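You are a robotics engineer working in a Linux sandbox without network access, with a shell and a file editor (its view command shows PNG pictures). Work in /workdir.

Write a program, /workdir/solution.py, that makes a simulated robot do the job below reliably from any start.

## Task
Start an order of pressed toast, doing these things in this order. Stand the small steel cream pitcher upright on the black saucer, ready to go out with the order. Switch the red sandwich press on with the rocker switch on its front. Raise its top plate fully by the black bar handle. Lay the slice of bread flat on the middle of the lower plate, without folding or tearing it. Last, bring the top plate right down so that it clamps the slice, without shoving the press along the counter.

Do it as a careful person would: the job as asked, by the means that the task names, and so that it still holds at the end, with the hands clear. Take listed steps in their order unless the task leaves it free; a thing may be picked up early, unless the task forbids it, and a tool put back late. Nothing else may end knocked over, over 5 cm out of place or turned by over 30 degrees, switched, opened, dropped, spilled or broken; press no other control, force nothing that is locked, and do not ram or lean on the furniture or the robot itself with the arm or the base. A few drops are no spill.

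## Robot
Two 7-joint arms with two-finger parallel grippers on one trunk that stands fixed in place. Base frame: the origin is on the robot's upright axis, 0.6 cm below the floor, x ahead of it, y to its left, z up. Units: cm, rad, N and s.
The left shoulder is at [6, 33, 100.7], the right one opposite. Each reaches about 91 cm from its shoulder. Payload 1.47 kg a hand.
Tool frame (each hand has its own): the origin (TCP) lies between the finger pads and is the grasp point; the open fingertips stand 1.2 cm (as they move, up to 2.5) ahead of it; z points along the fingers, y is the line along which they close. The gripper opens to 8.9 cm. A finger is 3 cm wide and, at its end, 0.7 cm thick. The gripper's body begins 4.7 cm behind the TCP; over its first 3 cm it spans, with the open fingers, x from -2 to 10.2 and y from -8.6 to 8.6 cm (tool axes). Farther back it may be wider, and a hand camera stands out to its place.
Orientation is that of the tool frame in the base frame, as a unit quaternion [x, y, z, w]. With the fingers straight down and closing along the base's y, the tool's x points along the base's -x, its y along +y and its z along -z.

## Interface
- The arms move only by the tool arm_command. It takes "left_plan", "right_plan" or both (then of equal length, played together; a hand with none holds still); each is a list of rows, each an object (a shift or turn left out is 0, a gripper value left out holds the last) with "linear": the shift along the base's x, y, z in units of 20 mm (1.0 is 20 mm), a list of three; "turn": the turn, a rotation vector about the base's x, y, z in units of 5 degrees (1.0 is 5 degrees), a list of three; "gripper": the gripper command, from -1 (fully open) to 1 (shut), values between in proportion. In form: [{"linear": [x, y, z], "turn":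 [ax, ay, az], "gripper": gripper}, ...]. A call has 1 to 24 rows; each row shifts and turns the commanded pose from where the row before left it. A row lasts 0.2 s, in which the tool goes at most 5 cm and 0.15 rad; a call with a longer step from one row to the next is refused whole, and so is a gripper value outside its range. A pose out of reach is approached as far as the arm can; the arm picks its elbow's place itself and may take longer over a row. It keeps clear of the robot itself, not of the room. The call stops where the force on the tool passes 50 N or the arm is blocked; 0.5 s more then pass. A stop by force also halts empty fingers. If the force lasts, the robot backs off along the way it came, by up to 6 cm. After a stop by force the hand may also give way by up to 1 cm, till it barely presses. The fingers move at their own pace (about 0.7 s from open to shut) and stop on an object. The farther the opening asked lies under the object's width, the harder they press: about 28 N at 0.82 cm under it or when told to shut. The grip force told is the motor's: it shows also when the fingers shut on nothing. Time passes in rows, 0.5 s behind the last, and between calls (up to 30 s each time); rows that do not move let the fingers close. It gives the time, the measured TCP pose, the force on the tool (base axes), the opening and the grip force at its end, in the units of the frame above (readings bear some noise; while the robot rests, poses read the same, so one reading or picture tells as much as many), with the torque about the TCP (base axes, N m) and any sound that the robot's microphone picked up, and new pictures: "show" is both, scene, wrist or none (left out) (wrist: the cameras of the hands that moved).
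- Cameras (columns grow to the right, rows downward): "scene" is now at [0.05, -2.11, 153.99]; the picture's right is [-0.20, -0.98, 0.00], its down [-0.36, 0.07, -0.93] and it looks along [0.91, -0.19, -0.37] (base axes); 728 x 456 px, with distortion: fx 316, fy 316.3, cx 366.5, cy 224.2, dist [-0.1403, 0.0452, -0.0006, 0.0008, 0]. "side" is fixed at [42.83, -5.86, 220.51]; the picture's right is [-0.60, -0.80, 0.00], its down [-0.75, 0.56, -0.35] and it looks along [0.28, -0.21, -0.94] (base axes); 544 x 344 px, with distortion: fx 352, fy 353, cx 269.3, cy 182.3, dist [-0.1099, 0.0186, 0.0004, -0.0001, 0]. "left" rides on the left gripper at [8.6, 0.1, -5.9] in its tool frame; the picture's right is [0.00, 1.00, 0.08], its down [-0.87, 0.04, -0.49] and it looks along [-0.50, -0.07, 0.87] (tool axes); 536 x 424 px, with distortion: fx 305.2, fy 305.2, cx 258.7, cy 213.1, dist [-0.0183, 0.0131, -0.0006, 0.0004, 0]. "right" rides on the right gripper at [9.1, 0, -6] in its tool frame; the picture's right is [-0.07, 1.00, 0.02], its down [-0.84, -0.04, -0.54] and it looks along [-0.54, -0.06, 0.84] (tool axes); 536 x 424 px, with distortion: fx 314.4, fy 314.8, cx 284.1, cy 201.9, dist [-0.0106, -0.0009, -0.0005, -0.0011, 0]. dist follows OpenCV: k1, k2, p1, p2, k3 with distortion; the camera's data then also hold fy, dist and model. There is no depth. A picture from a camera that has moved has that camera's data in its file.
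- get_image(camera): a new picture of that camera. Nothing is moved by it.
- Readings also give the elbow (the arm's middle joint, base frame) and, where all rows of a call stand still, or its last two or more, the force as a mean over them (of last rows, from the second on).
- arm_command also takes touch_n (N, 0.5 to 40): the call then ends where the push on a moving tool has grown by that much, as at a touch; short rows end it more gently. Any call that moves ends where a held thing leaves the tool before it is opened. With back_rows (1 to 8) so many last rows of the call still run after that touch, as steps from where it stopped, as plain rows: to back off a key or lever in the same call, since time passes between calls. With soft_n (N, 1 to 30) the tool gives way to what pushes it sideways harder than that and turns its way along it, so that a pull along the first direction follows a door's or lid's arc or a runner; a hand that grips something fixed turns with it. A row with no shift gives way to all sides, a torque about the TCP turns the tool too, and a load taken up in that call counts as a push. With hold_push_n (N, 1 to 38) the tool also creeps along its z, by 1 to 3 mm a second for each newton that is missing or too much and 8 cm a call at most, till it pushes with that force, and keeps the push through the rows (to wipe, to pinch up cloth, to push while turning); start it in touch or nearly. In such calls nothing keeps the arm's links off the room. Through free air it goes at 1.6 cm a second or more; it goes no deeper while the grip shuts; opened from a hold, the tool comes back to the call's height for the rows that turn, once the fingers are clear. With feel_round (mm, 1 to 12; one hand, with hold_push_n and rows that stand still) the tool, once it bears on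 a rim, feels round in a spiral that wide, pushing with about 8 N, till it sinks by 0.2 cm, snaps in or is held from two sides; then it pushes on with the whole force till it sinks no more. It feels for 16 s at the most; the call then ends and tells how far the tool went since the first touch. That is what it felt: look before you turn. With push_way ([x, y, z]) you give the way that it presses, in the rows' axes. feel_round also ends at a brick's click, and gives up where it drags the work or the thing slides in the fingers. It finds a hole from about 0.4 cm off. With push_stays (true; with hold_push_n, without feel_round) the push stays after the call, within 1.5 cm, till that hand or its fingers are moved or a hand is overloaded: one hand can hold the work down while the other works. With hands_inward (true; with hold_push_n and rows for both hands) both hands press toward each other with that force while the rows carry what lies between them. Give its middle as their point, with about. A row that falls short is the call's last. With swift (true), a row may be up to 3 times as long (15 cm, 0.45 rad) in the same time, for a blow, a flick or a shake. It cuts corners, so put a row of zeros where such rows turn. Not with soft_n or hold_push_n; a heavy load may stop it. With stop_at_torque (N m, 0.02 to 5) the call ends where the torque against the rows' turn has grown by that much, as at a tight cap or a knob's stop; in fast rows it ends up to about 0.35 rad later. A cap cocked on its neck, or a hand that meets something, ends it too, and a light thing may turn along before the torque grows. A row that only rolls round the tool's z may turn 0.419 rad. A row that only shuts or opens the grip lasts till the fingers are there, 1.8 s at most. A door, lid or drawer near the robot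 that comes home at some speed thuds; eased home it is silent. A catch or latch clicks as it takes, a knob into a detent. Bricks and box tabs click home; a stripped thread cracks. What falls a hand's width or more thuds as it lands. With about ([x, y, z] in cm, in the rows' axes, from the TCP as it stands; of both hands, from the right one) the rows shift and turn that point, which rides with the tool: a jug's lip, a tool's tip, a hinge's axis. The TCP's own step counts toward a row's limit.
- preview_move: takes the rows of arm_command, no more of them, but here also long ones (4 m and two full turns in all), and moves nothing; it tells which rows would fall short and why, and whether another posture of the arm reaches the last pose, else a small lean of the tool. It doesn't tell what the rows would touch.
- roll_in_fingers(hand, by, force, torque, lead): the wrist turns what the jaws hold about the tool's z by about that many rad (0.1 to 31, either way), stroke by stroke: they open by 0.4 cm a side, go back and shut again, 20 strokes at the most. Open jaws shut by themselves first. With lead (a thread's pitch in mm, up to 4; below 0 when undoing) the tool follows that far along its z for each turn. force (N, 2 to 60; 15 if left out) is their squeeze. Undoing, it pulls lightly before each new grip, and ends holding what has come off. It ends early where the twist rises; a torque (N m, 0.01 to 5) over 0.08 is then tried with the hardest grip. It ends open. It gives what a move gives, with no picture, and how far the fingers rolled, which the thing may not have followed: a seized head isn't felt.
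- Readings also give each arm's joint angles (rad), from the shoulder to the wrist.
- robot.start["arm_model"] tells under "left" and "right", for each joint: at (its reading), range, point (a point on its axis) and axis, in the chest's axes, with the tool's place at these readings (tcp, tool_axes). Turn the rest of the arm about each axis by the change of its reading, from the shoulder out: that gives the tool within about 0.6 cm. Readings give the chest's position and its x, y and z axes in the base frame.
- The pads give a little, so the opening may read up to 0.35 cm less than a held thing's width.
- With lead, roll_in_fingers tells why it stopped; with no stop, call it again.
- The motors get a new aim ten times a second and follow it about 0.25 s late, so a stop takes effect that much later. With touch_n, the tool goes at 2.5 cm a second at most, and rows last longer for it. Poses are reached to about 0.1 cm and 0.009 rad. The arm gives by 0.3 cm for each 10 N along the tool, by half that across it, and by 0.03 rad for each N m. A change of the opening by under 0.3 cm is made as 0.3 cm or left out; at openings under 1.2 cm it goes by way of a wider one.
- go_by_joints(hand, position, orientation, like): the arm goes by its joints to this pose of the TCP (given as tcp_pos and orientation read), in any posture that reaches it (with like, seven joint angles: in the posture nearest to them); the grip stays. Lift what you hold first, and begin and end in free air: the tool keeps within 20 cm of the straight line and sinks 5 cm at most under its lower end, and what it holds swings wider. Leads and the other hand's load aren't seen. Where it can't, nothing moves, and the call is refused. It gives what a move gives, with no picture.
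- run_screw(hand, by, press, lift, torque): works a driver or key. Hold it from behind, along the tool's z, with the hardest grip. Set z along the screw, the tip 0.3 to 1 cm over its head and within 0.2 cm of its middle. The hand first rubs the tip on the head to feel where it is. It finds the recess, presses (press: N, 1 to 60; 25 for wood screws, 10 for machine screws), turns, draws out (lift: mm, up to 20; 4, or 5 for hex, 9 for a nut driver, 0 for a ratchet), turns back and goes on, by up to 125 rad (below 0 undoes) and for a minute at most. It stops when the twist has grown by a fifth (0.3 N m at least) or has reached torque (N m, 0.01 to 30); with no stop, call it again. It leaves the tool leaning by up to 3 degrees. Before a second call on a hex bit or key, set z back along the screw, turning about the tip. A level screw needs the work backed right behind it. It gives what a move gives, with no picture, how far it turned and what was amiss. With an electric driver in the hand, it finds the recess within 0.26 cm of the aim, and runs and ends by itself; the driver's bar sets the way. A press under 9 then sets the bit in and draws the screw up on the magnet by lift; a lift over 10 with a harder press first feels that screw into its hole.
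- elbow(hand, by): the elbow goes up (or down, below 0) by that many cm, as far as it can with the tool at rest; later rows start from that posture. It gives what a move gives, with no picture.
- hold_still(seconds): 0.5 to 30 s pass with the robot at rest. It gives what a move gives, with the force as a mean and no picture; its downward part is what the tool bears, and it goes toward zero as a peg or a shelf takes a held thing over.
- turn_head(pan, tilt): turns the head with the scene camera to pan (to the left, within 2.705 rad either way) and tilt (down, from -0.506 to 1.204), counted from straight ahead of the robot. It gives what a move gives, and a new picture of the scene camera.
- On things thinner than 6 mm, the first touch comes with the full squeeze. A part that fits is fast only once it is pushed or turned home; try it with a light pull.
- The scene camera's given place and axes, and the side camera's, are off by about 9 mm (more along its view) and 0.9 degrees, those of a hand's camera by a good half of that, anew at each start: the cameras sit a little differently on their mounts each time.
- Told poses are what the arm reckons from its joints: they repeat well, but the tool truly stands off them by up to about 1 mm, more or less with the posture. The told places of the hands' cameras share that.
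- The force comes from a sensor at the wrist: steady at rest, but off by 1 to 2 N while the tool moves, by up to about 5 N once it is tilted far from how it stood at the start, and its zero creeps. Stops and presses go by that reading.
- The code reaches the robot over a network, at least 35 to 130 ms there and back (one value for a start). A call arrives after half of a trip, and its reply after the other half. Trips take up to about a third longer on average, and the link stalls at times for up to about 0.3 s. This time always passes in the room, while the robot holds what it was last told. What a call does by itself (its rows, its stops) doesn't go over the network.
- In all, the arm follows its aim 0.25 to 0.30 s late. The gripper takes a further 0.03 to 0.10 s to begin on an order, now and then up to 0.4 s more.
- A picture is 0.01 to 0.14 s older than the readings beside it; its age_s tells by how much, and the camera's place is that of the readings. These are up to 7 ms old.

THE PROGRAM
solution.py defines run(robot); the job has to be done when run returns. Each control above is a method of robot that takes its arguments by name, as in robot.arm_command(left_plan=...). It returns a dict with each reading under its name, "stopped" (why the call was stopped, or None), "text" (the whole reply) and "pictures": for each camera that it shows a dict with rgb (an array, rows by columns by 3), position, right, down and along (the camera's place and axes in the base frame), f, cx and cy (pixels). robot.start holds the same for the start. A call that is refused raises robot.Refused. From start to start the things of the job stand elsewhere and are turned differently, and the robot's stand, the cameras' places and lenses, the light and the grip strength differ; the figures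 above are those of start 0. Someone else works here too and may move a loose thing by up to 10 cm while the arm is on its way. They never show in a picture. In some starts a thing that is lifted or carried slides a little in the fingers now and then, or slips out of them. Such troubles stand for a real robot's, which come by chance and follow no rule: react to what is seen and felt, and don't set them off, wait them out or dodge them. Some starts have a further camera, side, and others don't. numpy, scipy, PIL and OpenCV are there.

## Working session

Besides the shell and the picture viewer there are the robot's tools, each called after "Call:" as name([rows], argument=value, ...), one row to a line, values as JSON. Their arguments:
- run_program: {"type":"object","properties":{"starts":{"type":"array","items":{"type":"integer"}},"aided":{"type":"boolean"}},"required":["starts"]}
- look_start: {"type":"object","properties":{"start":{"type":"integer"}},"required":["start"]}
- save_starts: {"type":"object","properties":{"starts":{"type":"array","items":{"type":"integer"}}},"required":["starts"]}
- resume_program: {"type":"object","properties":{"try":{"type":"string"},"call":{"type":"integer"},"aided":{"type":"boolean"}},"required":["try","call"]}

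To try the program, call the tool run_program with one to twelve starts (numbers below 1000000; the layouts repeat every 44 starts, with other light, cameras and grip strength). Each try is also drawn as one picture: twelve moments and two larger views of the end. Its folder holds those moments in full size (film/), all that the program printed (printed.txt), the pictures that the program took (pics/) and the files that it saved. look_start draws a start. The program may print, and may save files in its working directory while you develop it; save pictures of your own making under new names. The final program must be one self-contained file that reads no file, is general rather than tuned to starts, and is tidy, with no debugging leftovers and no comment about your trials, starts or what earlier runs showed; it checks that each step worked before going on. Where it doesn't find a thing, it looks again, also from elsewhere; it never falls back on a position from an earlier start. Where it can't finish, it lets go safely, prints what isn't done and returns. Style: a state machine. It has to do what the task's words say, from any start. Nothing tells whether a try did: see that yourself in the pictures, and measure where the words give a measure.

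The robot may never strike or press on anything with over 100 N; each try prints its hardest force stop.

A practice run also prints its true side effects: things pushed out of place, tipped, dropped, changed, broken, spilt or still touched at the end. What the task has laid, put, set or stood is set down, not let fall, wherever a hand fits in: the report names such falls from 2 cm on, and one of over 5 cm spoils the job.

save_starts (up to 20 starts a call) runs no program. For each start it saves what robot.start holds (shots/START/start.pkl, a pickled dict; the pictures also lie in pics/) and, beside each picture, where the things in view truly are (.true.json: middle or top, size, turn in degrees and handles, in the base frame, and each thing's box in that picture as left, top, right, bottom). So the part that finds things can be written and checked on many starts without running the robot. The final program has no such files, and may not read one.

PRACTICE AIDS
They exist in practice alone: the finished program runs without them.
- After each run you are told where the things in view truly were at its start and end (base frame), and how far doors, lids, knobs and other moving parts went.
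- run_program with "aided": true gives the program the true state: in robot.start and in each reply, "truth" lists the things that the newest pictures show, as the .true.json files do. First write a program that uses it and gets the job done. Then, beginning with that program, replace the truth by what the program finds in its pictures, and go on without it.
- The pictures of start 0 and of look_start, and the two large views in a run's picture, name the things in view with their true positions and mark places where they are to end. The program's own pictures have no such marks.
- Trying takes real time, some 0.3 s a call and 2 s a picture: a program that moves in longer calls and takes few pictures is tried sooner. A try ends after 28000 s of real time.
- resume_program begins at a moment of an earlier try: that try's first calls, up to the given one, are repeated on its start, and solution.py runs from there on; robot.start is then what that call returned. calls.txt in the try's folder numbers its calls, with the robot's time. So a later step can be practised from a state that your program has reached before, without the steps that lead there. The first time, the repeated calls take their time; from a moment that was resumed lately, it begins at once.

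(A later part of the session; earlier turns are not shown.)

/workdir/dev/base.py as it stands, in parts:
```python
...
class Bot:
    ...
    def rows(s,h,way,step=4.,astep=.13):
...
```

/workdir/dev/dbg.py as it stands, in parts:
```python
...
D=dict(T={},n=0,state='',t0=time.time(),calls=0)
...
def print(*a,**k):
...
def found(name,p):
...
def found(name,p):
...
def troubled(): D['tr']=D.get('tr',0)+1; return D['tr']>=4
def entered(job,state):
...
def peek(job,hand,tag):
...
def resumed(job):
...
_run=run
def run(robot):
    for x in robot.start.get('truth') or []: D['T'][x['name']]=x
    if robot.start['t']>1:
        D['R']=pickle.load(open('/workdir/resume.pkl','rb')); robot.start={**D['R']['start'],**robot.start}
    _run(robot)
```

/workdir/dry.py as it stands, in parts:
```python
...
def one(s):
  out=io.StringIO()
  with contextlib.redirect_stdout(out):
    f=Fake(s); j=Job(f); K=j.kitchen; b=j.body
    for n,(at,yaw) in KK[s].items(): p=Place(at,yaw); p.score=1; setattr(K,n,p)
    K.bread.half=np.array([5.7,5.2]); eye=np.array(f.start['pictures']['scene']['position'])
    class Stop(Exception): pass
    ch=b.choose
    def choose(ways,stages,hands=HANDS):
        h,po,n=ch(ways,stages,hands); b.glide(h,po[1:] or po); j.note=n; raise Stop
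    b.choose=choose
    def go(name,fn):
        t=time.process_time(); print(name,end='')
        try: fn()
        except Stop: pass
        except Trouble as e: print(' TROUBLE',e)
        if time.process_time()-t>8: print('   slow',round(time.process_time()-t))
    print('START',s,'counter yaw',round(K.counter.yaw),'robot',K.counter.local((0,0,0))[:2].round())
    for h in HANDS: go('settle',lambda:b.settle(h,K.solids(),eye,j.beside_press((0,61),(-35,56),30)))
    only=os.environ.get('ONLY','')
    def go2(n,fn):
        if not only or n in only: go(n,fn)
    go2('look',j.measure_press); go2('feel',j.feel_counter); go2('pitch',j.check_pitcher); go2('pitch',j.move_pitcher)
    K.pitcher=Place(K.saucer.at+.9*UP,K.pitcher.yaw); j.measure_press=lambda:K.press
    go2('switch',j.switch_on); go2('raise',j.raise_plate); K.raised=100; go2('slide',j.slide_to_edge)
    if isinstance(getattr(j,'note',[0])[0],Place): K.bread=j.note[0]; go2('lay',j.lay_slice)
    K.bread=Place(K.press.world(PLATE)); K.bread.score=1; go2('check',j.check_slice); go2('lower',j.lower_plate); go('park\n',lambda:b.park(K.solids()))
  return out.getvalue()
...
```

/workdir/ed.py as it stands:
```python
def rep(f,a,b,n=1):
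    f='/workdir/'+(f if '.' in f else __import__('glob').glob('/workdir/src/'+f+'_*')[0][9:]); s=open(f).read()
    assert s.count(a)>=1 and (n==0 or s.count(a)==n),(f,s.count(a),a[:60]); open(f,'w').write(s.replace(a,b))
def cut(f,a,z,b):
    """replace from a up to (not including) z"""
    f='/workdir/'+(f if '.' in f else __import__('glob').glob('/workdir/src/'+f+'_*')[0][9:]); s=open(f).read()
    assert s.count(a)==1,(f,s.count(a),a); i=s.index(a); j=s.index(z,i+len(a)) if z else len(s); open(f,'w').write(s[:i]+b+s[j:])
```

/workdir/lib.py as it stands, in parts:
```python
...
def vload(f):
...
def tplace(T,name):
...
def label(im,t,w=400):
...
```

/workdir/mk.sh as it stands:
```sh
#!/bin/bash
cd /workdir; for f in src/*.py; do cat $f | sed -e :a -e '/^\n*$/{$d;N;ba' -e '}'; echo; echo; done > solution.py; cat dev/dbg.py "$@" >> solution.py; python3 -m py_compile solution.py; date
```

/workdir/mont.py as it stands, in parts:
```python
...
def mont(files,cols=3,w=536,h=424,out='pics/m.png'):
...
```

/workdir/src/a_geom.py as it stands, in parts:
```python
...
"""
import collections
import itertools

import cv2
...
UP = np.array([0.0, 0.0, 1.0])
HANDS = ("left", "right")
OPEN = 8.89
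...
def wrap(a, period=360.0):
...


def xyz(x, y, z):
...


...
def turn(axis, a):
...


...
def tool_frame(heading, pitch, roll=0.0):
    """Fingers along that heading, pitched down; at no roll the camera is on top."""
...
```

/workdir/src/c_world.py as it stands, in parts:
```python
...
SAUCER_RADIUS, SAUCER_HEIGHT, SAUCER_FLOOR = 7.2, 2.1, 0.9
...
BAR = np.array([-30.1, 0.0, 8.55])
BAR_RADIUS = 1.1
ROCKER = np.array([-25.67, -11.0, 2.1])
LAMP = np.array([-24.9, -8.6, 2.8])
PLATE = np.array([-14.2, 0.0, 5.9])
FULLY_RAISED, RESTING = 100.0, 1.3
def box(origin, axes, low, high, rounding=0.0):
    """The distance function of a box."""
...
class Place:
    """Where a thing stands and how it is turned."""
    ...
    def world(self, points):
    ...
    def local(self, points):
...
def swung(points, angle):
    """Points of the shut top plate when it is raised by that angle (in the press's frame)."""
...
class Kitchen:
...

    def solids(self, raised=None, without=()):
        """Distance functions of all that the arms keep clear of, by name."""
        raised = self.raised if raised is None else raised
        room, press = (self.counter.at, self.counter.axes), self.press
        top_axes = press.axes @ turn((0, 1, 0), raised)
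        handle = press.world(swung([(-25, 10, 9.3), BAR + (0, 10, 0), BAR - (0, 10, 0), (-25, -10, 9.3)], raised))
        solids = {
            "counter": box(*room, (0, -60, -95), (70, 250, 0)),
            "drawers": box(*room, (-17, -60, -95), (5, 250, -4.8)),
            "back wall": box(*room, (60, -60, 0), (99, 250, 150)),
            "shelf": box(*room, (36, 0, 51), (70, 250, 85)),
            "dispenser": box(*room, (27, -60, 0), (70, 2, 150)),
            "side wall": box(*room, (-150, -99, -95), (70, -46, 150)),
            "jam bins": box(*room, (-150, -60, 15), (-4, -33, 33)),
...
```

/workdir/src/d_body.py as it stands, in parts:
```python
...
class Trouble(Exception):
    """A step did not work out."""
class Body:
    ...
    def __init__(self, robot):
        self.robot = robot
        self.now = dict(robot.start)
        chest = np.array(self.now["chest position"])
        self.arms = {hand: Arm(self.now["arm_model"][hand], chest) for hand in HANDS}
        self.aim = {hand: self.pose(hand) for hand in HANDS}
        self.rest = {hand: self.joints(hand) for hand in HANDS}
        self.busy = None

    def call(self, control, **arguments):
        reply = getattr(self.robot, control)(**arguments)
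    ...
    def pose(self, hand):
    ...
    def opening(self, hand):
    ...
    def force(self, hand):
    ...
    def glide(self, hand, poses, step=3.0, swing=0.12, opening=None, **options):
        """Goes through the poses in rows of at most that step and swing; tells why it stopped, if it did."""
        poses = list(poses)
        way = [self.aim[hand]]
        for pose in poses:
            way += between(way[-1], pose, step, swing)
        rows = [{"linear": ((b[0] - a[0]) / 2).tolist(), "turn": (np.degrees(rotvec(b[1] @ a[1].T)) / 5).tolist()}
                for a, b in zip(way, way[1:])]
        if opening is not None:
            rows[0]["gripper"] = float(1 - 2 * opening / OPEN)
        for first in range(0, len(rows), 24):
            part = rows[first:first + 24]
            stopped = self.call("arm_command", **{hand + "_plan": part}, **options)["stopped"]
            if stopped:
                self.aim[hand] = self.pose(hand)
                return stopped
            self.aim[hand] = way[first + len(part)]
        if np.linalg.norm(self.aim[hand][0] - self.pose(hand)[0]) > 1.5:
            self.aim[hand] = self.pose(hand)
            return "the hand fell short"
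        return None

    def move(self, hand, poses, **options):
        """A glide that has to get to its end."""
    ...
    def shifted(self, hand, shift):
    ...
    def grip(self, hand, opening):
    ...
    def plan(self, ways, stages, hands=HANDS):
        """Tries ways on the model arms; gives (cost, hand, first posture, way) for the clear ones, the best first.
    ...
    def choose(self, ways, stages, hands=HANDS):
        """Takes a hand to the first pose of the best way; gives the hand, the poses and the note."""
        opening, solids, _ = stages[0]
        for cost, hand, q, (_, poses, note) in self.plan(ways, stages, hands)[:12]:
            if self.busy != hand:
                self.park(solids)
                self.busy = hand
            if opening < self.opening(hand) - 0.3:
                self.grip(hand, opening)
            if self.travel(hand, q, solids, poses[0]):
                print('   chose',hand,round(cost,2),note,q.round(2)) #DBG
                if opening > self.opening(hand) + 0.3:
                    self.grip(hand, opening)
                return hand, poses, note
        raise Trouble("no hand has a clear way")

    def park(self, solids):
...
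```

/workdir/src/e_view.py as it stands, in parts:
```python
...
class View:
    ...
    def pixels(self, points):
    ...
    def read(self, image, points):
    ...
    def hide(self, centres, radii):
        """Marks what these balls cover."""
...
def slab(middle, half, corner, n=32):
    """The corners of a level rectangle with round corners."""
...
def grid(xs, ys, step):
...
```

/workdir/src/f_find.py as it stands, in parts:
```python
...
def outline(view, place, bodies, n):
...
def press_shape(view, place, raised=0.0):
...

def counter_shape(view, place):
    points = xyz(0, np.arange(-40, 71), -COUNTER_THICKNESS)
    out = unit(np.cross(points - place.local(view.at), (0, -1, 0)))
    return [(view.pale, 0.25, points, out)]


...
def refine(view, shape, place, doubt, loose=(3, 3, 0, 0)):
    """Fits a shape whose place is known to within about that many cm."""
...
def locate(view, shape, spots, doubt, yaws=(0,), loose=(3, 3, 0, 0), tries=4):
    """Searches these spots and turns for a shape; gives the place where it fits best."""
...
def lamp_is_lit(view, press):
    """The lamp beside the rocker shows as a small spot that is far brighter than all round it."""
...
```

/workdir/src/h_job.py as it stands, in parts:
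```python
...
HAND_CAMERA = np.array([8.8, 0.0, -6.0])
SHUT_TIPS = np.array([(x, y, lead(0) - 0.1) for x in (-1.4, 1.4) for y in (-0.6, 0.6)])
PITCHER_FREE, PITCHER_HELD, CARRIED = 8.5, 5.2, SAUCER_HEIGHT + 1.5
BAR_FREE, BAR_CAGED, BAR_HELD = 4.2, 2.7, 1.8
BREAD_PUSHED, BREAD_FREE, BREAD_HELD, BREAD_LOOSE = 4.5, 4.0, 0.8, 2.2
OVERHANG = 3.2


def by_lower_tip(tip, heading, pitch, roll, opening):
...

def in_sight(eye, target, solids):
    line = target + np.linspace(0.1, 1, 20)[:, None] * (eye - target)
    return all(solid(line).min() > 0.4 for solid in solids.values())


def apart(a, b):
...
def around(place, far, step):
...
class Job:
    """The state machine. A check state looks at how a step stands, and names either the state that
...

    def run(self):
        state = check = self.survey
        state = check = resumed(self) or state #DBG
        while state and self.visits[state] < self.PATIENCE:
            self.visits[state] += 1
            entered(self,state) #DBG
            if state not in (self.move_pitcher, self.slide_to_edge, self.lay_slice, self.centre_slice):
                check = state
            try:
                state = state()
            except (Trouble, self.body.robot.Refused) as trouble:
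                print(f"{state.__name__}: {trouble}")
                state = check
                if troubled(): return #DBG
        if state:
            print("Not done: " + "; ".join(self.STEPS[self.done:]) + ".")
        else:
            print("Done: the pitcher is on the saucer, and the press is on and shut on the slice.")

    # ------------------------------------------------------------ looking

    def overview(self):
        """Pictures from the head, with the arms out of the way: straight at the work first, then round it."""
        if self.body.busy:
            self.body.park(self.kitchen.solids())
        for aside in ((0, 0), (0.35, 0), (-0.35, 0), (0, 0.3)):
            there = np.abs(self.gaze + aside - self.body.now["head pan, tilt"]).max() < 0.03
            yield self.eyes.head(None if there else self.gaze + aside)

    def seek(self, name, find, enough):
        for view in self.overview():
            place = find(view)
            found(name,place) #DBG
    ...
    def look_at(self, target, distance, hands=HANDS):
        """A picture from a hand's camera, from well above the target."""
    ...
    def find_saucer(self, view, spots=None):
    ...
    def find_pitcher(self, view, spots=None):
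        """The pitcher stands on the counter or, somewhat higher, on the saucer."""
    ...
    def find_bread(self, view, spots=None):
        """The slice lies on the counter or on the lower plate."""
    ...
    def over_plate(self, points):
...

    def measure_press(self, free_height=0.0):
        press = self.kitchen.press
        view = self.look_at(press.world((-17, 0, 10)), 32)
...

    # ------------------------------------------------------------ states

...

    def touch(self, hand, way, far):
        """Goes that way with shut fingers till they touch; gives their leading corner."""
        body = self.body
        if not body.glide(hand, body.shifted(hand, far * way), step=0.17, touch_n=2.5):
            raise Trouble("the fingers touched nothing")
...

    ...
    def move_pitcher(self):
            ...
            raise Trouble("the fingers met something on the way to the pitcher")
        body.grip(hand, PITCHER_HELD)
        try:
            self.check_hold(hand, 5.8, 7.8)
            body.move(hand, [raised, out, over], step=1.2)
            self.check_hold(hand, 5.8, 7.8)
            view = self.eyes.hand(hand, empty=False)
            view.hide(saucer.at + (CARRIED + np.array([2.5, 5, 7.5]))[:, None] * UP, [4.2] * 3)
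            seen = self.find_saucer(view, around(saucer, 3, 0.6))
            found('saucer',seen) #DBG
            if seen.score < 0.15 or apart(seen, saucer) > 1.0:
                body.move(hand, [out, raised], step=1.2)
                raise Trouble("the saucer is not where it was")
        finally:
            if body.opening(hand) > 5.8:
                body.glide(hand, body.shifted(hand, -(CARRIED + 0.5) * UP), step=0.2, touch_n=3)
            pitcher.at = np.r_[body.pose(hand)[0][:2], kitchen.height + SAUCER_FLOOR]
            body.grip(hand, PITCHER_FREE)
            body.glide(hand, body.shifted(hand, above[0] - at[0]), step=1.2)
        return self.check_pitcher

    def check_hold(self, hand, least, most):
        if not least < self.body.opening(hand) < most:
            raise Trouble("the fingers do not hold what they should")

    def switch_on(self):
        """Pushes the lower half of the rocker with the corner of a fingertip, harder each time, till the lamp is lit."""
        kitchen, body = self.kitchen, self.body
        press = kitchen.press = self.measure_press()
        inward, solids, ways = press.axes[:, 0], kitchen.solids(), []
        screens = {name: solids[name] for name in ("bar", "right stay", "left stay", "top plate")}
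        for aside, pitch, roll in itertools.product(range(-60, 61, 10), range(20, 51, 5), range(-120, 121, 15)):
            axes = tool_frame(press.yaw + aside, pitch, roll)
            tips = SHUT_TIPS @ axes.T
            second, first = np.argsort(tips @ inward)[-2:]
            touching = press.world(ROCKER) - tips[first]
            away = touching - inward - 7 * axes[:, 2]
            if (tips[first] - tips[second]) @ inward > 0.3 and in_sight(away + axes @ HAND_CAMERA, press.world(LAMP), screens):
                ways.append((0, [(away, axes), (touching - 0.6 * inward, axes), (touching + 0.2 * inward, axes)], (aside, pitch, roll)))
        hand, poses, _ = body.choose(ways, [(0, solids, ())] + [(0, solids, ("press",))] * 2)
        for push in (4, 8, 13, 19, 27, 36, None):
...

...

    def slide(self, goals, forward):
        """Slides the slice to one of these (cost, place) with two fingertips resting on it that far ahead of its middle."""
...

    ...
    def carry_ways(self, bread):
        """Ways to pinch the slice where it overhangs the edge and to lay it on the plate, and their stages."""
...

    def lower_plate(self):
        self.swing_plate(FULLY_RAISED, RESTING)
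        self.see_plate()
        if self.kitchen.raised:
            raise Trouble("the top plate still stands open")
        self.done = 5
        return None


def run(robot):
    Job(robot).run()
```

```bash
cd /workdir && export OMP_NUM_THREADS=1 OPENBLAS_NUM_THREADS=1 && cat > t9.py <<'E'
from lib import *
ims=[]
for f in sorted(glob.glob('runs/01[12]*/v2*check_slice*')):
    v=vload(f); t=tplace(v.p['truth'],'press')
    if np.linalg.norm((v.at-t.world(PLATE))[:2])>14: continue
    X,Y=np.meshgrid(np.arange(2,-29,-.08),np.arange(19,-19,-.08),indexing='ij'); px=v.pixels(t.world(xyz(X,Y,5.6))).astype(np.float32)
    im=cv2.remap((255*(v.rgb[:,:,::-1]/255)**.7).astype(np.uint8),px[...,0],px[...,1],cv2.INTER_LINEAR)
    for y in (14,-14): im[::8,int((19-y)/.08)]=(0,255,0)
    for x in (-24,-4): im[int((2-x)/.08),::8]=(0,255,0)
    ims.append(label(im,v.tag,475)); print(t.local(v.at))
mont(ims[:6],3,475,388)
E
python3 t9.py
```

```text
[-22.23   2.65  30.99]
[-23.19   1.84  29.98]
[-22.93  -0.69  31.22]
[-22.92   1.87  30.62]
[-21.98   3.64  30.5 ]
[-22.61   0.79  31.17]
[-16.13  -4.37  30.94]
[-18.31  -2.11  31.  ]
[-22.86   0.13  30.26]
```

View /workdir/pics/m.png

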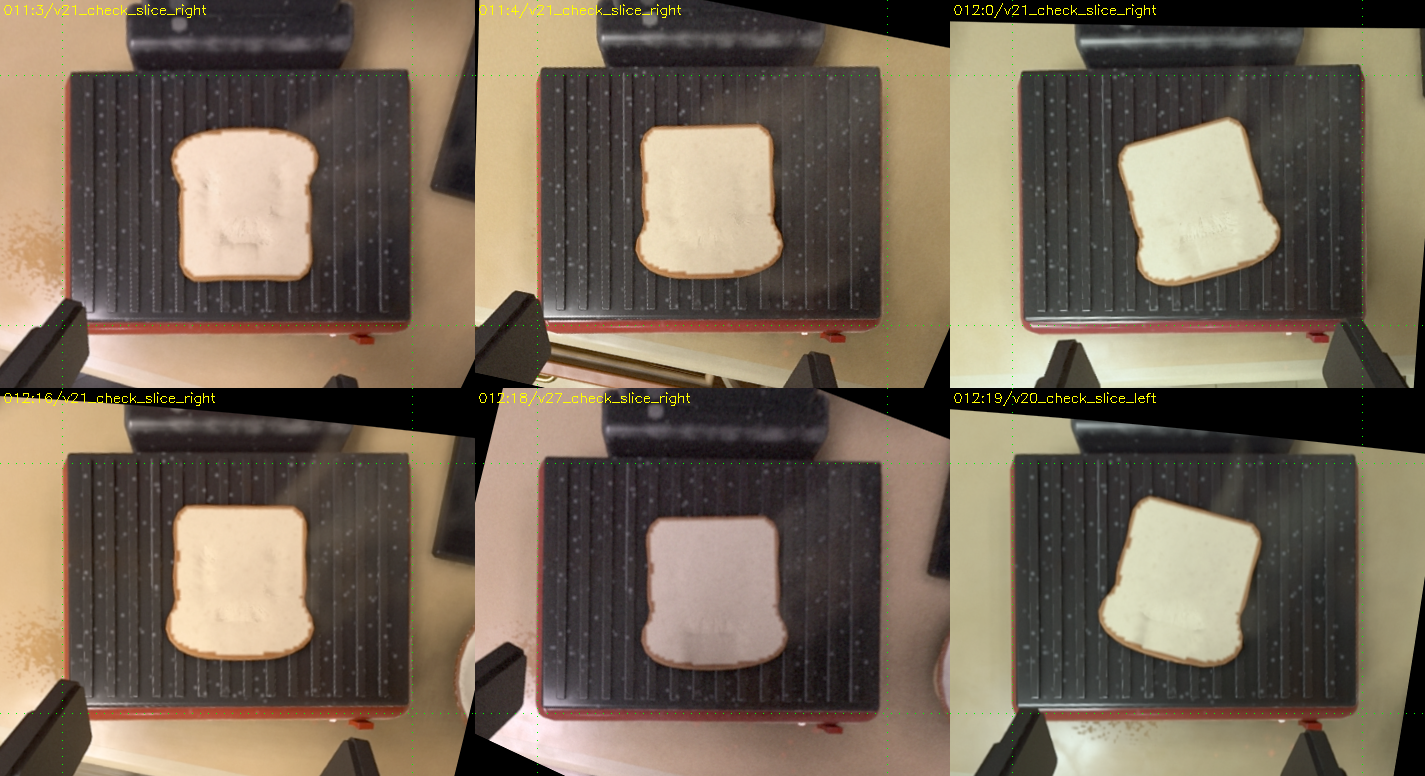

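```bash
cd /workdir && export OMP_NUM_THREADS=1 OPENBLAS_NUM_THREADS=1 && python3 - <<'E'
from ed import *
rep('f','''def counter_shape(view, place):''','''def plate_shape(view, place):
    """The black lower plate of the open press, without the stretch in front of the hinge."""
    points, out = outline(view, place, [slab((-13.6, 0, 5.6), (10.1, 13.6), 0.3)], 120)
    free = (points[:, 0] < -5) | (np.abs(points[:, 1]) > 9.5)
    return [(view.dark, 0.3, points[free], out[free])]


def counter_shape(view, place):''')
E
cat > t9.py <<'E'
from lib import *
for f in sorted(glob.glob('runs/01[12]*/v2*check_slice*')):
    v=vload(f); t=tplace(v.p['truth'],'press'); P=v.K.press
    if np.linalg.norm((v.at-t.world(PLATE))[:2])>14: continue
    t0=time.time(); p=locate(v,plate_shape,around(P,12,1.2),1,P.yaw+np.arange(-24,25,6),(3,3,0,10))
    print(v.tag,t.local(p.at),round(p.yaw-t.yaw,1),round(p.score,2),'| was',t.local(P.at),round(P.yaw-t.yaw,1),round(time.time()-t0,1))
for f in sorted(glob.glob('runs/01[12]*/v*_plate_scene*')):
    v=vload(f); t=tplace(v.p['truth'],'press'); P=v.K.press; o=[]
    for sh in (plate_shape,press_shape):
        p=locate(v,sh,around(P,12,1.2),1,P.yaw+np.arange(-24,25,6),(3,3,0,10)); o+=[t.local(p.at)[:2].round(1),round(p.yaw-t.yaw,1),round(p.score,2),'|']
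    print(v.tag,round(v.p['truth']['sandwich press plate']['now']),*o)
E
python3 t9.py
```

```text
011:3/v21_check_slice_right [ 0.01 -0.11 -0.12] 0.3 0.88 | was [ 0.   -0.08 -0.12] 0.3 0.1
011:4/v21_check_slice_right [ 0.19  0.24 -0.11] 0.3 0.86 | was [ 0.13  0.37 -0.11] -0.1 0.1
012:0/v21_check_slice_right [ 0.12 -0.15  0.03] 0.7 0.82 | was [ 0.21 -0.31  0.03] 0.3 0.1
012:16/v21_check_slice_right [ 0.28 -0.   -0.01] 0.2 0.83 | was [ 0.33  0.08 -0.01] 0.8 0.1
012:18/v27_check_slice_right [ 0.02 -0.1   0.08] -0.4 0.64 | was [-0.24 -0.03  0.08] 0.4 0.1
012:19/v20_check_slice_left [0.19 0.26 0.05] 0.3 0.91 | was [0.32 0.34 0.05] 0.5 0.1
012:6/v21_check_slice_right [0.17 0.27 0.05] 0.2 0.87 | was [5.18 5.1  0.05] 25.6 0.1
012:6/v23_check_slice_right [0.14 0.31 0.05] 0.2 0.85 | was [5.18 5.1  0.05] 25.6 0.1
012:9/v21_check_slice_right [ 0.03 -0.01 -0.01] 0.2 0.85 | was [-0.13 -0.07 -0.01] -1.1 0.1
011:3/v12_raise_plate_scene 100 [-0.5  0.3] 0.7 0.86 | [0.2 1.9] 0.9 0.27 |
011:3/v22_lower_plate_scene 2 [-0.5  0.5] 0.5 0.61 | [ 0.7 -0.1] 2.0 0.53 |
011:4/v12_raise_plate_scene 100 [-0.2  0.2] -0.2 0.86 | [0.5 0.2] 0.1 0.34 |
011:4/v22_lower_plate_scene 2 [-5.2  0.3] -0.2 0.41 | [1.1 0.4] 2.7 0.45 |
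012:0/v12_raise_plate_scene 100 [-0.6  0.5] 1.6 0.9 | [ 0.7 -0.1] 1.0 0.34 |
012:16/v12_raise_plate_scene 100 [-0.2  0.3] 0.0 0.89 | [ 0.6 -0. ] 0.0 0.33 |
012:18/v12_raise_plate_scene 100 [-0.8 -0. ] -0.5 0.88 | [ 0.1 -0.1] -0.5 0.34 |
012:18/v28_lower_plate_scene 2 [-5.8 -0. ] -1.0 0.41 | [ 0.3 -0. ] 0.2 0.47 |
012:19/v11_raise_plate_scene 100 [-0.3  0.7] 0.3 0.8 | [0.5 0.2] 0.3 0.3 |
012:19/v21_lower_plate_scene 2 [-3.6  0.7] 0.2 0.52 | [1.1 0.2] 1.9 0.54 |
012:6/v12_raise_plate_scene 100 [-0.7  0.5] 0.8 0.9 | [-0.1  1.2] 0.6 0.31 |
012:9/v12_raise_plate_scene 100 [-0.4  0.1] 0.1 0.79 | [ 0.3 -0. ] 0.2 0.36 |
012:9/v22_lower_plate_scene 2 [-0.3  0.4] 0.8 0.4 | [1.1 0.2] 1.9 0.41 |
```

```bash
cd /workdir && export OMP_NUM_THREADS=1 OPENBLAS_NUM_THREADS=1 && cat > t9.py <<'E'
from lib import *
for f in sorted(glob.glob('runs/01[12]*/v*_plate_scene*')+glob.glob('runs/01[12]*/v*_align_scene*'),key=lambda f:f[-20:]):
    v=vload(f); t=tplace(v.p['truth'],'press'); P=v.K.press; o=[]
    for a,sh in ((100,plate_shape),(1,lambda v,p:press_shape(v,p,1))):
        p=locate(v,sh,around(P,12,1.2),1,P.yaw+np.arange(-24,25,6),(3,3,0,10))
        o+=[round(p.score,2)]+[round(refine(v,lambda v,p:press_shape(v,p,a)[k:k+1],p,1.5,(1,1,1,0)).score,2) for k in (0,1)]+['|']
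    print(v.tag,round(v.p['truth']['sandwich press plate']['now']),*o,np.nanmedian(v.read(v.red,P.world(grid((-22,-5),(-12,12),2)+12*UP))).round(2))
E
python3 t9.py
```

```text
011:3/v02_align_scene 0 0.63 0.21 0.0 | 0.63 0.7 0.61 | 1.08
012:6/v02_align_scene 0 0.41 0.21 0.15 | 0.49 0.6 0.59 | 0.98
012:19/v02_align_scene 0 0.62 0.18 0.0 | 0.57 0.66 0.52 | 0.87
012:9/v02_align_scene 0 0.45 0.08 0.0 | 0.55 0.6 0.55 | 0.89
011:4/v02_align_scene 0 0.43 0.15 0.1 | 0.6 0.68 0.53 | 0.93
012:0/v02_align_scene 0 0.51 0.07 0.16 | 0.58 0.69 0.43 | 0.89
012:18/v02_align_scene 0 0.42 0.16 0.0 | 0.57 0.65 0.54 | 0.91
012:16/v02_align_scene 0 0.6 0.17 0.0 | 0.6 0.66 0.55 | 0.95
011:3/v12_raise_plate_scene 100 0.86 0.51 0.76 | 0.33 0.43 0.27 | 0.1
012:6/v12_raise_plate_scene 100 0.9 0.54 0.61 | 0.29 0.41 0.14 | 0.1
012:19/v11_raise_plate_scene 100 0.8 0.52 0.73 | 0.21 0.23 0.23 | 0.04
012:9/v12_raise_plate_scene 100 0.79 0.49 0.75 | 0.33 0.43 0.21 | 0.06
011:4/v12_raise_plate_scene 100 0.86 0.53 0.77 | 0.31 0.57 0.25 | 0.03
012:0/v12_raise_plate_scene 100 0.9 0.57 0.73 | 0.32 0.46 0.27 | 0.11
012:18/v12_raise_plate_scene 100 0.88 0.46 0.4 | 0.32 0.61 0.24 | 0.1
012:16/v12_raise_plate_scene 100 0.89 0.5 0.73 | 0.3 0.57 0.24 | 0.06
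011:3/v22_lower_plate_scene 2 0.61 0.16 0.0 | 0.61 0.66 0.58 | 1.09
012:19/v21_lower_plate_scene 2 0.52 0.09 0.0 | 0.61 0.69 0.5 | 0.87
012:9/v22_lower_plate_scene 2 0.4 0.17 0.0 | 0.48 0.57 0.47 | 0.87
011:4/v22_lower_plate_scene 2 0.41 0.08 0.11 | 0.52 0.63 0.38 | 0.93
012:18/v28_lower_plate_scene 2 0.41 0.09 0.16 | 0.53 0.65 0.34 | 0.9
```

```bash
cd /workdir && export OMP_NUM_THREADS=1 OPENBLAS_NUM_THREADS=1 && cat > kn.py <<'E'
from lib import *
for d in sorted(glob.glob('runs/'+sys.argv[1])):
    v=vload(sorted(glob.glob(d+'/v*'))[-1]); T=v.p['truth']; C=v.K.counter; P=v.K.press
    print(d[5:],[C.local(T[n]['centre']).round(1) for n in ('corn flake knob','oat ring knob') if n in T],'gap %.1f'%box(C.at,C.axes,(32,-60,0),(70,-.4,60))(P.world(xyz(np.arange(-8,8),-15,26))).min(),end=' ')
    for f in sorted(glob.glob(d+'/v*_plate_scene*')+glob.glob(d+'/v*check_*_scene*')):
        v=vload(f); j=Job.__new__(Job); j.kitchen=K=v.K
        s=j.find_saucer(v,around(K.saucer,11,.8)); p=j.find_pitcher(v,around(K.saucer,11,.6)); print('| %.1f %.2f %.2f'%(apart(s,p),s.score,p.score),end=' ')
    print()
E
python3 kn.py '01[12]*'
```

```text
011_start3 [array([ 30.1, -30.1,  26.7]), array([ 30.1, -10.1,  26.7])] gap 5.6 | 0.6 0.52 0.70 | 0.5 0.51 0.71 
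011_start4 [array([ 30.4, -30.6,  26.7]), array([ 30.4, -10.6,  26.7])] gap 11.1 | 1.1 0.60 0.66 | 1.0 0.60 0.66 
012_start0 [array([ 28.5, -30.1,  26.4]), array([ 29.1, -10.1,  26.4])] gap 6.4 | 0.6 0.52 0.79 
012_start16 [array([ 31.1, -30.6,  26.6]), array([ 31. , -10.6,  26.6])] gap 4.9 | 0.8 0.63 0.75 
012_start18 [array([ 32. , -30.5,  26.5]), array([ 31.8, -10.4,  26.5])] gap 7.3 | 0.9 0.51 0.69 | 0.8 0.52 0.68 
012_start19 [array([ 30.5, -10.4,  26.5])] gap 14.8 | 0.7 0.61 0.67 | 0.7 0.61 0.68 
012_start6 [array([ 30.2, -30.6,  26.5]), array([ 30.4, -10.6,  26.5])] gap -1.2 | 0.7 0.54 0.71 
012_start9 [array([ 30.4, -29.9,  26.6]), array([30.5, -9.9, 26.6])] gap 2.9 | 0.9 0.56 0.69 | 0.8 0.55 0.70 
```

```bash
cd /workdir && export OMP_NUM_THREADS=1 OPENBLAS_NUM_THREADS=1 && rm -f FIX && cp -r src src_v1 && python3 - <<'E'
from ed import *
rep('a','import collections\n','import collections\nimport functools\n')
# body
rep('d','''        self.busy = None

    def call''','''        self.asked = dict.fromkeys(HANDS)
        self.busy = None

    def call''')
rep('d','''        if opening is not None:
            rows[0]["gripper"] = float(1 - 2 * opening / OPEN)
''','''        if opening not in (None, self.asked[hand]):
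            rows[0]["gripper"], self.asked[hand] = float(1 - 2 * opening / OPEN), opening
''')
rep('d','''                self.aim[hand] = self.pose(hand)
                return stopped
            self.aim[hand] = way[first + len(part)]
''','''                self.aim[hand], self.asked[hand] = self.pose(hand), None
                return stopped
        self.aim[hand] = way[-1]
''')
rep('d','''            return "the hand fell short"
''','''            return "the hand fell short"
        if "hold_push_n" in options:
            self.aim[hand] = (self.pose(hand)[0], way[-1][1])
''')
rep('d','''        poses = list(poses)
''','')
# world
rep('c','''BAR_RADIUS = 1.1
''','''STAY = np.array([-26.8, 10.47, 9.0])
BAR_RADIUS = 1.1
RIGHT_CORNER, LEFT_FOOT = np.array([-24.77, -13.0, 9.8]), np.array([-20.0, 13.5, 0.0])
''')
rep('c','''    def solids(self, raised=None, without=()):''','''    def turned_press(self, angle):
        """Where the press stands once it has been turned to the left about its front left foot."""
        return Place(self.press.world(LEFT_FOOT - turn(UP, angle) @ LEFT_FOOT), self.press.yaw + angle)

    def headroom(self, press):
        """By how much the top plate's right edge misses the dispenser's spouts on its way up."""
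        spouts = box(self.counter.at, self.counter.axes, (30.5, -60, 0), (70, -0.2, 60))
        return spouts(press.world(xyz(np.arange(-8, 8), -15, 26))).min()

    def solids(self, raised=None, without=()):''')
rep('c','[(-25, 10, 9.3), BAR + (0, 10, 0), BAR - (0, 10, 0), (-25, -10, 9.3)]','[(-25, 10.5, 9.3), BAR + (0, 10, 0), BAR - (0, 10, 0), (-25, -10.5, 9.3)]')
# job
rep('h','''OVERHANG = 3.2
''','''OVERHANG = 3.2
HELD_ABOVE = 60.0
''')
rep('h','''def in_sight(''','''def by_bar(press, side, low, high, roll, skew, short, angle):
    """The pose of a hand that has one finger under the bar and one over it."""
    axes = tool_frame(press.yaw, low + (high - low) * angle / FULLY_RAISED, roll) @ turn((0, 1, 0), skew)
    return press.world(swung(BAR + (0, side, 0), angle)) - np.interp(angle, (45, HELD_ABOVE), (0.5, short)) * axes[:, 2], axes


def by_stay(press, side, low, high, skew, short, angle):
    """The pose of a hand that pinches one of the bar's stays, or lower down bears the bar on a finger's edge."""
    marks = (0, HELD_ABOVE, FULLY_RAISED)
    axes = tool_frame(press.yaw + np.interp(angle, marks, (0, 0, skew)), np.interp(angle, marks, (low, -5, high)))
    if angle < HELD_ABOVE:
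        return press.world(swung(BAR + (0, side * STAY[1], 0), angle)) - 2.8 * axes[:, 0], axes
    return press.world(swung(STAY * (1, side, 1), angle)) - short * axes[:, 2], axes


def in_sight(''')
cut('h','''    def run(self):''','''    # ------------------------------------------------------------ looking''','''    def run(self):
        checks = {self.move_pitcher: self.check_pitcher, self.turn_press: self.check_raised,
                  self.raise_plate: self.check_raised, self.slide_to_edge: self.check_slice,
                  self.lay_slice: self.check_slice, self.centre_slice: self.check_slice,
                  self.lower_plate: self.check_lowered}
        state = self.survey
        state = resumed(self) or state #DBG
        while state and self.visits[state] < self.PATIENCE:
            self.visits[state] += 1
            entered(self,state) #DBG
            state = self.attempt(state, checks.get(state, state))
            if D.get('tr',0)>=4: return #DBG
        if self.body.busy:
            self.attempt(self.stand_back, None)
        if state:
            print("Not done: " + "; ".join(self.STEPS[self.done:]) + ".")
        else:
            print("Done: the pitcher is on the saucer, and the press is on and shut on the slice.")

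    def attempt(self, state, otherwise):
        """Runs a state, and gives the next one."""
        try:
            return state()
        except (Trouble, self.body.robot.Refused) as trouble:
            print(f"{state.__name__}: {trouble}")
            troubled() #DBG
            return otherwise

    def stand_back(self):
        self.body.park(self.kitchen.solids())

''')
rep('h','''        if self.body.busy:
            self.body.park(self.kitchen.solids())
''','''        if self.body.busy:
            self.stand_back()
''')
cut('h','''    def measure_press(self''','''    # ------------------------------------------------------------ states''','''    def find_press_again(self, view, raised, free_height=0.0):
        press = self.kitchen.press
        return locate(view, plate_shape if raised else press_shape, around(press, 12, 1.2), 1,
                      press.yaw + np.arange(-24, 25, 6), (3, 3, free_height, 10))

    def measure_press(self, free_height=0.0):
        view = self.look_at(self.kitchen.press.world((-17, 0, 10)), 32)
        press = self.find_press_again(view, self.kitchen.raised, free_height)
        found('press',press) #DBG
        if press.score < 0.5:
            raise Trouble("the hand's camera does not find the press")
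        return press

    def see_plate(self):
        """Tells from the head whether the top plate is right up or right down."""
        for view in self.overview():
            shut, opened = self.find_press_again(view, False), self.find_press_again(view, True)
            handle = refine(view, lambda v, p: press_shape(v, p, FULLY_RAISED)[1:], opened, 1.5, (1, 1, 1, 0))
            up = opened.score > shut.score + 0.25
            print('   plate %.2f %.2f %.2f'%(shut.score,opened.score,handle.score)) #DBG
            if (handle if up else shut).score > 0.3:
                self.kitchen.raised = FULLY_RAISED * up
                return
        raise Trouble("the top plate is neither up nor down")

''')
cut('h','''        body.grip(hand, PITCHER_HELD)
''','''    def check_hold(''','''        body.grip(hand, PITCHER_HELD)
        try:
            self.check_hold(hand, 5.8, 7.8)
            body.move(hand, [raised, out, over], step=1.2)
            self.check_hold(hand, 5.8, 7.8)
            if not self.land_on_saucer(hand):
                body.move(hand, [over, out, raised], step=1.2)
                raise Trouble("the saucer is not where it was")
        except Trouble:
            self.set_down(hand)
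            raise
        finally:
            pitcher.at = np.r_[body.pose(hand)[0][:2], kitchen.height + SAUCER_FLOOR]
            body.grip(hand, PITCHER_FREE)
            body.glide(hand, body.shifted(hand, above[0] - at[0]), step=1.2)
        return self.check_pitcher

    def set_down(self, hand):
        """Lowers the pitcher, if it is still held, till it stands; gives how far that was."""
        body, height = self.body, self.body.pose(hand)[0][2]
        if body.opening(hand) > 5.8:
            body.glide(hand, body.shifted(hand, -(CARRIED + 0.5) * UP), step=0.2, touch_n=3)
        return height - body.pose(hand)[0][2]

    def land_on_saucer(self, hand):
        """Sets the pitcher down unless the saucer shows elsewhere. Where the pitcher hides it, the height tells."""
        saucer = self.kitchen.saucer
        view = self.eyes.hand(hand, empty=False)
        view.hide(saucer.at + (CARRIED + np.array([2.5, 5, 7.5]))[:, None] * UP, [4.2] * 3)
        seen = self.find_saucer(view, around(saucer, 11, 0.8))
        found('saucer',seen) #DBG
        there = seen.score > 0.15 and apart(seen, saucer) < 1.0
        if seen.score > 0.3 and not there:
            return False
        sunk=self.set_down(hand); print('   sunk',round(sunk-(CARRIED - SAUCER_FLOOR),2)) #DBG
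        return abs(sunk - (CARRIED - SAUCER_FLOOR)) < 0.4 or there #DBG
        return abs(self.set_down(hand) - (CARRIED - SAUCER_FLOOR)) < 0.4 or there

''')
cut('h','''    def switch_on(self):''','''    def slide(self''','''    def reach_to_push(self, spot, watched=None):
        """Readies the corner of a fingertip to push that spot of the press's front; gives the hand and its poses."""
        press, solids, ways = self.kitchen.press, self.kitchen.solids(), []
        inward = press.axes[:, 0]
        screens = {name: solids[name] for name in ("bar", "right stay", "left stay", "top plate")}
        for aside, pitch, roll in itertools.product(range(-60, 61, 10), range(20, 61, 5), range(-120, 121, 15)):
            axes = tool_frame(press.yaw + aside, pitch, roll)
            tips = SHUT_TIPS @ axes.T
            second, first = np.argsort(tips @ inward)[-2:]
            touching = press.world(spot) - tips[first]
            away = touching - inward - 7 * axes[:, 2]
            if (tips[first] - tips[second]) @ inward > 0.3 and (
                    watched is None or in_sight(away + axes @ HAND_CAMERA, press.world(watched), screens)):
                ways.append((0, [(away, axes), (touching - inward, axes), (touching + 0.2 * inward, axes)], (aside, pitch, roll)))
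        return self.body.choose(ways, [(0, solids, ())] + [(0, solids, ("press", "top plate"))] * 2)[:2]

    def switch_on(self):
        """Touches the lower half of the rocker, and pushes it a little deeper each time till the lamp is lit."""
        body = self.body
        press = self.kitchen.press = self.measure_press()
        hand, (away, near, _) = self.reach_to_push(ROCKER, LAMP)
        for depth in (0.3, 0.5, 0.8, None):
            if lamp_is_lit(self.eyes.hand(hand), press):
                self.done = 2
                return self.check_raised
            if depth is None:
                raise Trouble("the lamp does not light")
            try:
                body.move(hand, [near], step=0.5, touch_n=5)
                self.touch(hand, press.axes[:, 0], 1.9, 0.1)
                body.glide(hand, body.shifted(hand, depth * press.axes[:, 0]), step=0.1)
                print('   pushed',depth,body.force(hand)@press.axes,(body.pose(hand)[0]-near[0])@press.axes) #DBG
                body.move(hand, [near])
            finally:
                body.glide(hand, [away])

    def check_raised(self):
        kitchen = self.kitchen
        self.see_plate()
        kitchen.press = self.measure_press()
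        print('   headroom',kitchen.headroom(kitchen.press)) #DBG
        if not kitchen.raised:
            return self.raise_plate if kitchen.headroom(kitchen.press) > 0.4 else self.turn_press
        self.done = 3
        return self.check_slice

    def turn_press(self):
        """Where the top plate would strike the dispenser, the press is first turned by the few degrees that free it."""
        kitchen, body, press = self.kitchen, self.body, self.kitchen.press
        goal = min(map(kitchen.turned_press, np.arange(1, 10, 0.25)), key=lambda place: abs(kitchen.headroom(place) - 0.7))
        hand, (away, near, _) = self.reach_to_push(RIGHT_CORNER)
        try:
            body.move(hand, [near], step=0.5, touch_n=5)
            self.touch(hand, press.axes[:, 0], 1.9)
            body.move(hand, body.shifted(hand, goal.world(RIGHT_CORNER) - press.world(RIGHT_CORNER)), step=0.25, touch_n=25)
            print('   turned',goal.yaw-press.yaw,body.force(hand)@press.axes) #DBG
        finally:
            body.glide(hand, body.shifted(hand, -press.axes[:, 0]) + body.shifted(hand, away[0] - near[0]))
        return self.check_raised

    def swing_ways(self, start, end, stay=False):
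        """Ways to take the handle at one angle of the top plate and to bring it to another, and their stages."""
        press, solids, angles = self.kitchen.press, self.kitchen.solids, np.linspace(start, end, 6)
        if stay:
            grasps = [((low - high + abs(skew)) / 100 + 2 * short, functools.partial(by_stay, press, side, low, high, skew, short))
                      for side, low, high, skew, short
                      in itertools.product((1, -1), (20, 35), (-20, -14, -8, -2, 4), range(-54, 55, 6), (1.4, 1.8, 2.2))]
        else:
            grasps = [((low - high + abs(skew) + 3 * abs(side)) / 100 + 2 * short,
                       functools.partial(by_bar, press, side, low, high, roll, skew, short))
                      for side, low, high, roll, skew, short
                      in itertools.product((0, -5, 5), (20, 35, 50), (-15, 0, 10, 25, 40), (90, -90),
                                           (0, -10, 10, -20, 20, -40, 40), (0.5, 1.4))]
        ways = []
        for cost, grasp in grasps:
            poses = [grasp(angle) for angle in angles]
            before, after = [(position - 7 * axes[:, 2], axes) for position, axes in (poses[0], poses[-1])]
            ways.append((cost, [before, *poses, after], grasp))
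        touched = ("bar",) + stay * ("left stay", "right stay", "top plate")
        return ways, ([(BAR_FREE, solids(start), ()), (BAR_FREE, solids(start), touched)]
                      + [(BAR_CAGED, solids(max(a, b)), touched) for a, b in zip(angles, angles[1:])]
                      + [(BAR_FREE, solids(end), touched)])

    def swing_plate(self, start, end, stay=False):
        """Swings the top plate by its handle. Low down its weight keeps it on a finger, and the grip is loose;
        higher up it is held, and pressed lightly toward the hinge so that the press stays on its feet."""
        body = self.body
        hand, poses, grasp = body.choose(*self.swing_ways(start, end, stay))

        def swing(to):
            now = min(np.arange(0, 100.5, 0.5), key=lambda angle: np.linalg.norm(grasp(angle)[0] - body.aim[hand][0]))
            held = now + to > 2 * HELD_ABOVE
            body.grip(hand, BAR_HELD if held else BAR_FREE if stay else BAR_CAGED)
            body.move(hand, map(grasp, np.linspace(now, to, int(abs(to - now) / 2) + 2)[1:]),
                      **({"hold_push_n": 1.5, "push_way": [0, 0, -1]} if held else {}))
            peek(self,hand,'arc'); print('   arc',now,to,D['T'].get('sandwich press plate',{}).get('now'),body.force(hand)@self.kitchen.press.axes,body.aim[hand][0]-grasp(to)[0]) #DBG
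            if held:
                self.check_hold(hand, 1.95, 2.7)

        try:
            body.move(hand, poses[1:2], step=0.5, touch_n=6)
            body.grip(hand, BAR_HELD)
            self.check_hold(hand, 1.95, 2.7)
            swing(HELD_ABOVE)
            swing(end)
        finally:
            body.grip(hand, BAR_FREE)
            body.glide(hand, body.shifted(hand, -7 * body.aim[hand][1][:, 2]), step=1.5)
        self.kitchen.raised = FULLY_RAISED * (end > start)

    def raise_plate(self):
        """Past the upright the plate leans back onto its stop, should the arm not reach all the way."""
        self.swing_plate(0, next((end for end in (98, 95, 91) if self.body.plan(*self.swing_ways(0, end))), 88))
        return self.check_raised

    def check_slice(self):
        """Measures the slice from above; it has to lie spread out in the middle of the lower plate."""
        kitchen = self.kitchen
        if kitchen.bread.score < 0.5:
            kitchen.bread = self.seek("slice", self.find_bread, 0.5)
        view = self.look_at(kitchen.bread.at, 26)
        if self.over_plate(kitchen.bread.at):
            press = self.find_press_again(view, True)
            found('press',press) #DBG
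            kitchen.press = press if press.score > 0.55 else self.measure_press()
        bread = kitchen.bread = self.find_bread(view, around(kitchen.bread, 11, 0.9))
        found('slice',bread) #DBG
        if bread.score < 0.5:
            raise Trouble("the hand's camera does not find the slice")
        if not self.over_plate(bread.at):
            return self.lay_slice if self.overhangs(bread) else self.slide_to_edge
        if apart(bread, Place(kitchen.press.world(PLATE))) > 1.6:
            return self.centre_slice
        self.done = 4
        return self.lower_plate

    def overhangs(self, bread):
        """Whether the slice lies square to the counter's edge, and far enough over it to be pinched."""
        counter = self.kitchen.counter
        return (abs(wrap(bread.yaw - counter.yaw, 90)) < 12 and bread.half.mean() - counter.local(bread.at)[0] > OVERHANG - 0.5
                and bool(self.body.plan(*self.carry_ways(bread))))

''')
rep('h','''    def touch(self, hand, way, far):''','''    def touch(self, hand, way, far, step=0.17):''')
rep('h','far * way), step=0.17,','far * way), step=step,')
cut('h','''    def lower_plate(self):''','''def run(robot):''','''    def lower_plate(self):
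        """Where the raised bar is out of reach, the handle is taken lower down, by a stay."""
        self.swing_plate(FULLY_RAISED, RESTING, stay=not self.body.plan(*self.swing_ways(FULLY_RAISED, RESTING)))
        return self.check_lowered

    def check_lowered(self):
        self.see_plate()
        if self.kitchen.raised:
            return self.check_slice
        self.done = 5
        return None


''')
rep('d',"round(cost,2),note,","round(cost,2),getattr(note,'args',[0,note])[1:],")
rep('dry.py',"go2('switch',j.switch_on);","go2('switch',j.switch_on); print('head %.1f '%K.headroom(K.press),end=''); go2('turn',j.turn_press);")
E
time ONLY=lower,turn python3 dry.py 0 16 6 13 | grep -v settle | cut -c1-150
```

```text
START 0 counter yaw 3 robot [-56.  64.]
head 6.6 turn right 1.57 [(-20, 55, 75)] [-0.41 -0.23  0.08  2.17  0.    0.59  1.33]
lower right 7.24 (1, 35, 4, 0, 2.2) [ 0.33  0.58 -0.46  1.31 -0.34 -0.23  0.57]
park
START 16 counter yaw 6 robot [-51.  35.]
head 4.5 turn right 1.59 [(-20, 55, 75)] [-0.01 -0.28  0.11  2.21 -0.09  0.61  1.5 ]
lower left 5.84 (1, 20, 4, -36, 1.4) [-0.36  0.6   0.9   1.25 -2.01  0.17  1.56]
park
START 6 counter yaw 4 robot [-31.  25.]
head -1.5 turn left 1.56 [(-20, 55, 75)] [ 1.51  0.27 -0.35  1.58 -0.48  0.99 -0.16]
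lower left 2.58 (5, 20, 25, 90, 0, 0.5) [ 1.41  0.41 -0.99  1.24 -0.46  0.78 -0.66]
park
START 13 counter yaw -2 robot [-51.  26.]
head -1.1 turn left 1.57 [(-20, 55, 75)] [ 1.47  0.35 -0.64  1.59  0.02  0.69 -0.98]
lower right 3.56 (0, 20, 10, -90, 10, 0.5) [ 0.7   0.49 -0.69  1.28 -0.61  0.12 -0.6 ]
park
real	0m15.806s
user	0m29.095s
sys	0m0.275s
```

```bash
cd /workdir && export OMP_NUM_THREADS=1 OPENBLAS_NUM_THREADS=1 && python3 - <<'E'
from ed import *
rep('h','''/ 100 + 2 * short, functools.partial(by_stay''','''/ 100 + 8 * short, functools.partial(by_stay''')
rep('h','(1.4, 1.8, 2.2))]','(1.4, 1.8, 2.1, 2.4))]')
E
time ONLY=lower python3 dry.py 0 16 | grep -v settle | cut -c1-150; ./mk.sh
```

```text
START 0 counter yaw 3 robot [-56.  64.]
head 6.6 lower right 18.69 (1, 20, -2, 0, 1.8) [ 0.39  0.65 -0.52  1.33 -0.06 -0.39  0.37]
park
START 16 counter yaw 6 robot [-51.  35.]
head 4.5 lower left 13.74 (1, 20, 4, -36, 1.4) [-0.36  0.6   0.9   1.25 -2.01  0.17  1.56]
park
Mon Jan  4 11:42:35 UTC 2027
real	0m7.335s
user	0m13.067s
sys	0m0.230s
```

Call:
resume_program(try="012_start0", call=96, aided=true)

```text
start 0: the program ran to its end; ended at 246 s after 29 calls; force stops 1, the hardest at 82 N; side effects: press tipped; bread on the floor; press on the floor; cereal bowl was pushed out of place; press was pushed out of place; press was dropped, not set down; picture: runs/016_start0/film.png
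truly, at the start (base frame, cm): cream pitcher middle [82.3, -12.5, 96.5], turned 81.0 degrees; saucer middle [68.0, 5.8, 93.1], turned -33.0 degrees; sandwich press switch middle [62.8, -49.0, 94.8], turned to -7.0 degrees (shut -7.0, open 7.0); sandwich press plate middle [74.3, -38.0, 101.3], turned to -0.0 degrees (shut 0.0, open 100.0); slice of bread middle [68.5, -13.2, 92.7]; batter cup middle [68.0, 24.6, 97.5], turned -96.0 degrees
truly, at the end (base frame, cm): cream pitcher middle [68.7, 7.2, 97.4], turned 71.0 degrees; saucer middle [68.0, 5.8, 93.1], turned -33.0 degrees; sandwich press plate middle [39.1, -7.9, 15.6], turned to -0.0 degrees (shut 0.0, open 100.0); slice of bread middle [35.6, -72.9, 1.3]; second sandwich press plate top [40.1, -11.3, 15.6], turned -65.0 degrees; sugar pourer middle [26.9, -94.0, 142.3], turned 176.0 degrees; sugar pourer middle [36.0, -93.7, 142.3], turned 147.0 degrees; sugar pourer lid middle [36.0, -93.6, 148.6], turned to -0.0 degrees (shut 0.0, open 100.0); sugar pourer middle [44.5, -93.3, 142.3], turned -171.0 degrees; sugar pourer lid middle [44.5, -93.2, 148.6], turned to -0.0 degrees (shut 0.0, open 100.0); sugar pourer middle [53.4, -93.1, 142.3], turned -152.0 degrees; sugar pourer lid middle [53.4, -93.1, 148.6], turned to -0.0 degrees (shut 0.0, open 100.0); sugar pourer middle [36.3, -103.1, 142.3], turned -177.0 degrees
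truly, parts that move: sandwich press switch turns from -7 (shut) to 7 (open) degrees: -7 at the start, -7 to 7 on the way, 7 at the end; sandwich press plate turns from 0 (shut) to 100 (open) degrees: -0 at the start, -0 to 100 on the way, -0 at the end; oat ring knob turns from 0 (shut) to 300 (open) degrees: 0 at the start, 0 to 0 on the way, 0 at the end; soup drawer slides from 0 (shut) to 340 (open) mm: 0 at the start, 0 to 0 on the way, 0 at the end; soup kettle heat dial turns from 210 (shut) to 0 (open) degrees: 210 at the start, 210 to 210 on the way, 210 at the end; sugar pourer lid turns from 0 (shut) to 100 (open) degrees: -0 at the start, -0 to -0 on the way, -0 at the end; sugar pourer lid turns from 0 (shut) to 100 (open) degrees: -0 at the start, -0 to -0 on the way, -0 at the end; sugar pourer lid turns from 0 (shut) to 100 (open) degrees: -0 at the start, -0 to -0 on the way, -0 at the end
lower_plate: stopped in row 7 (right hand): the force on the tool passed its limit at 82 N (the readings are from after the stop); the commanded pose is now the measured one
check_lowered: the top plate is neither up nor down
check_lowered: the top plate is neither up nor down
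check_lowered: the top plate is neither up nor down
```

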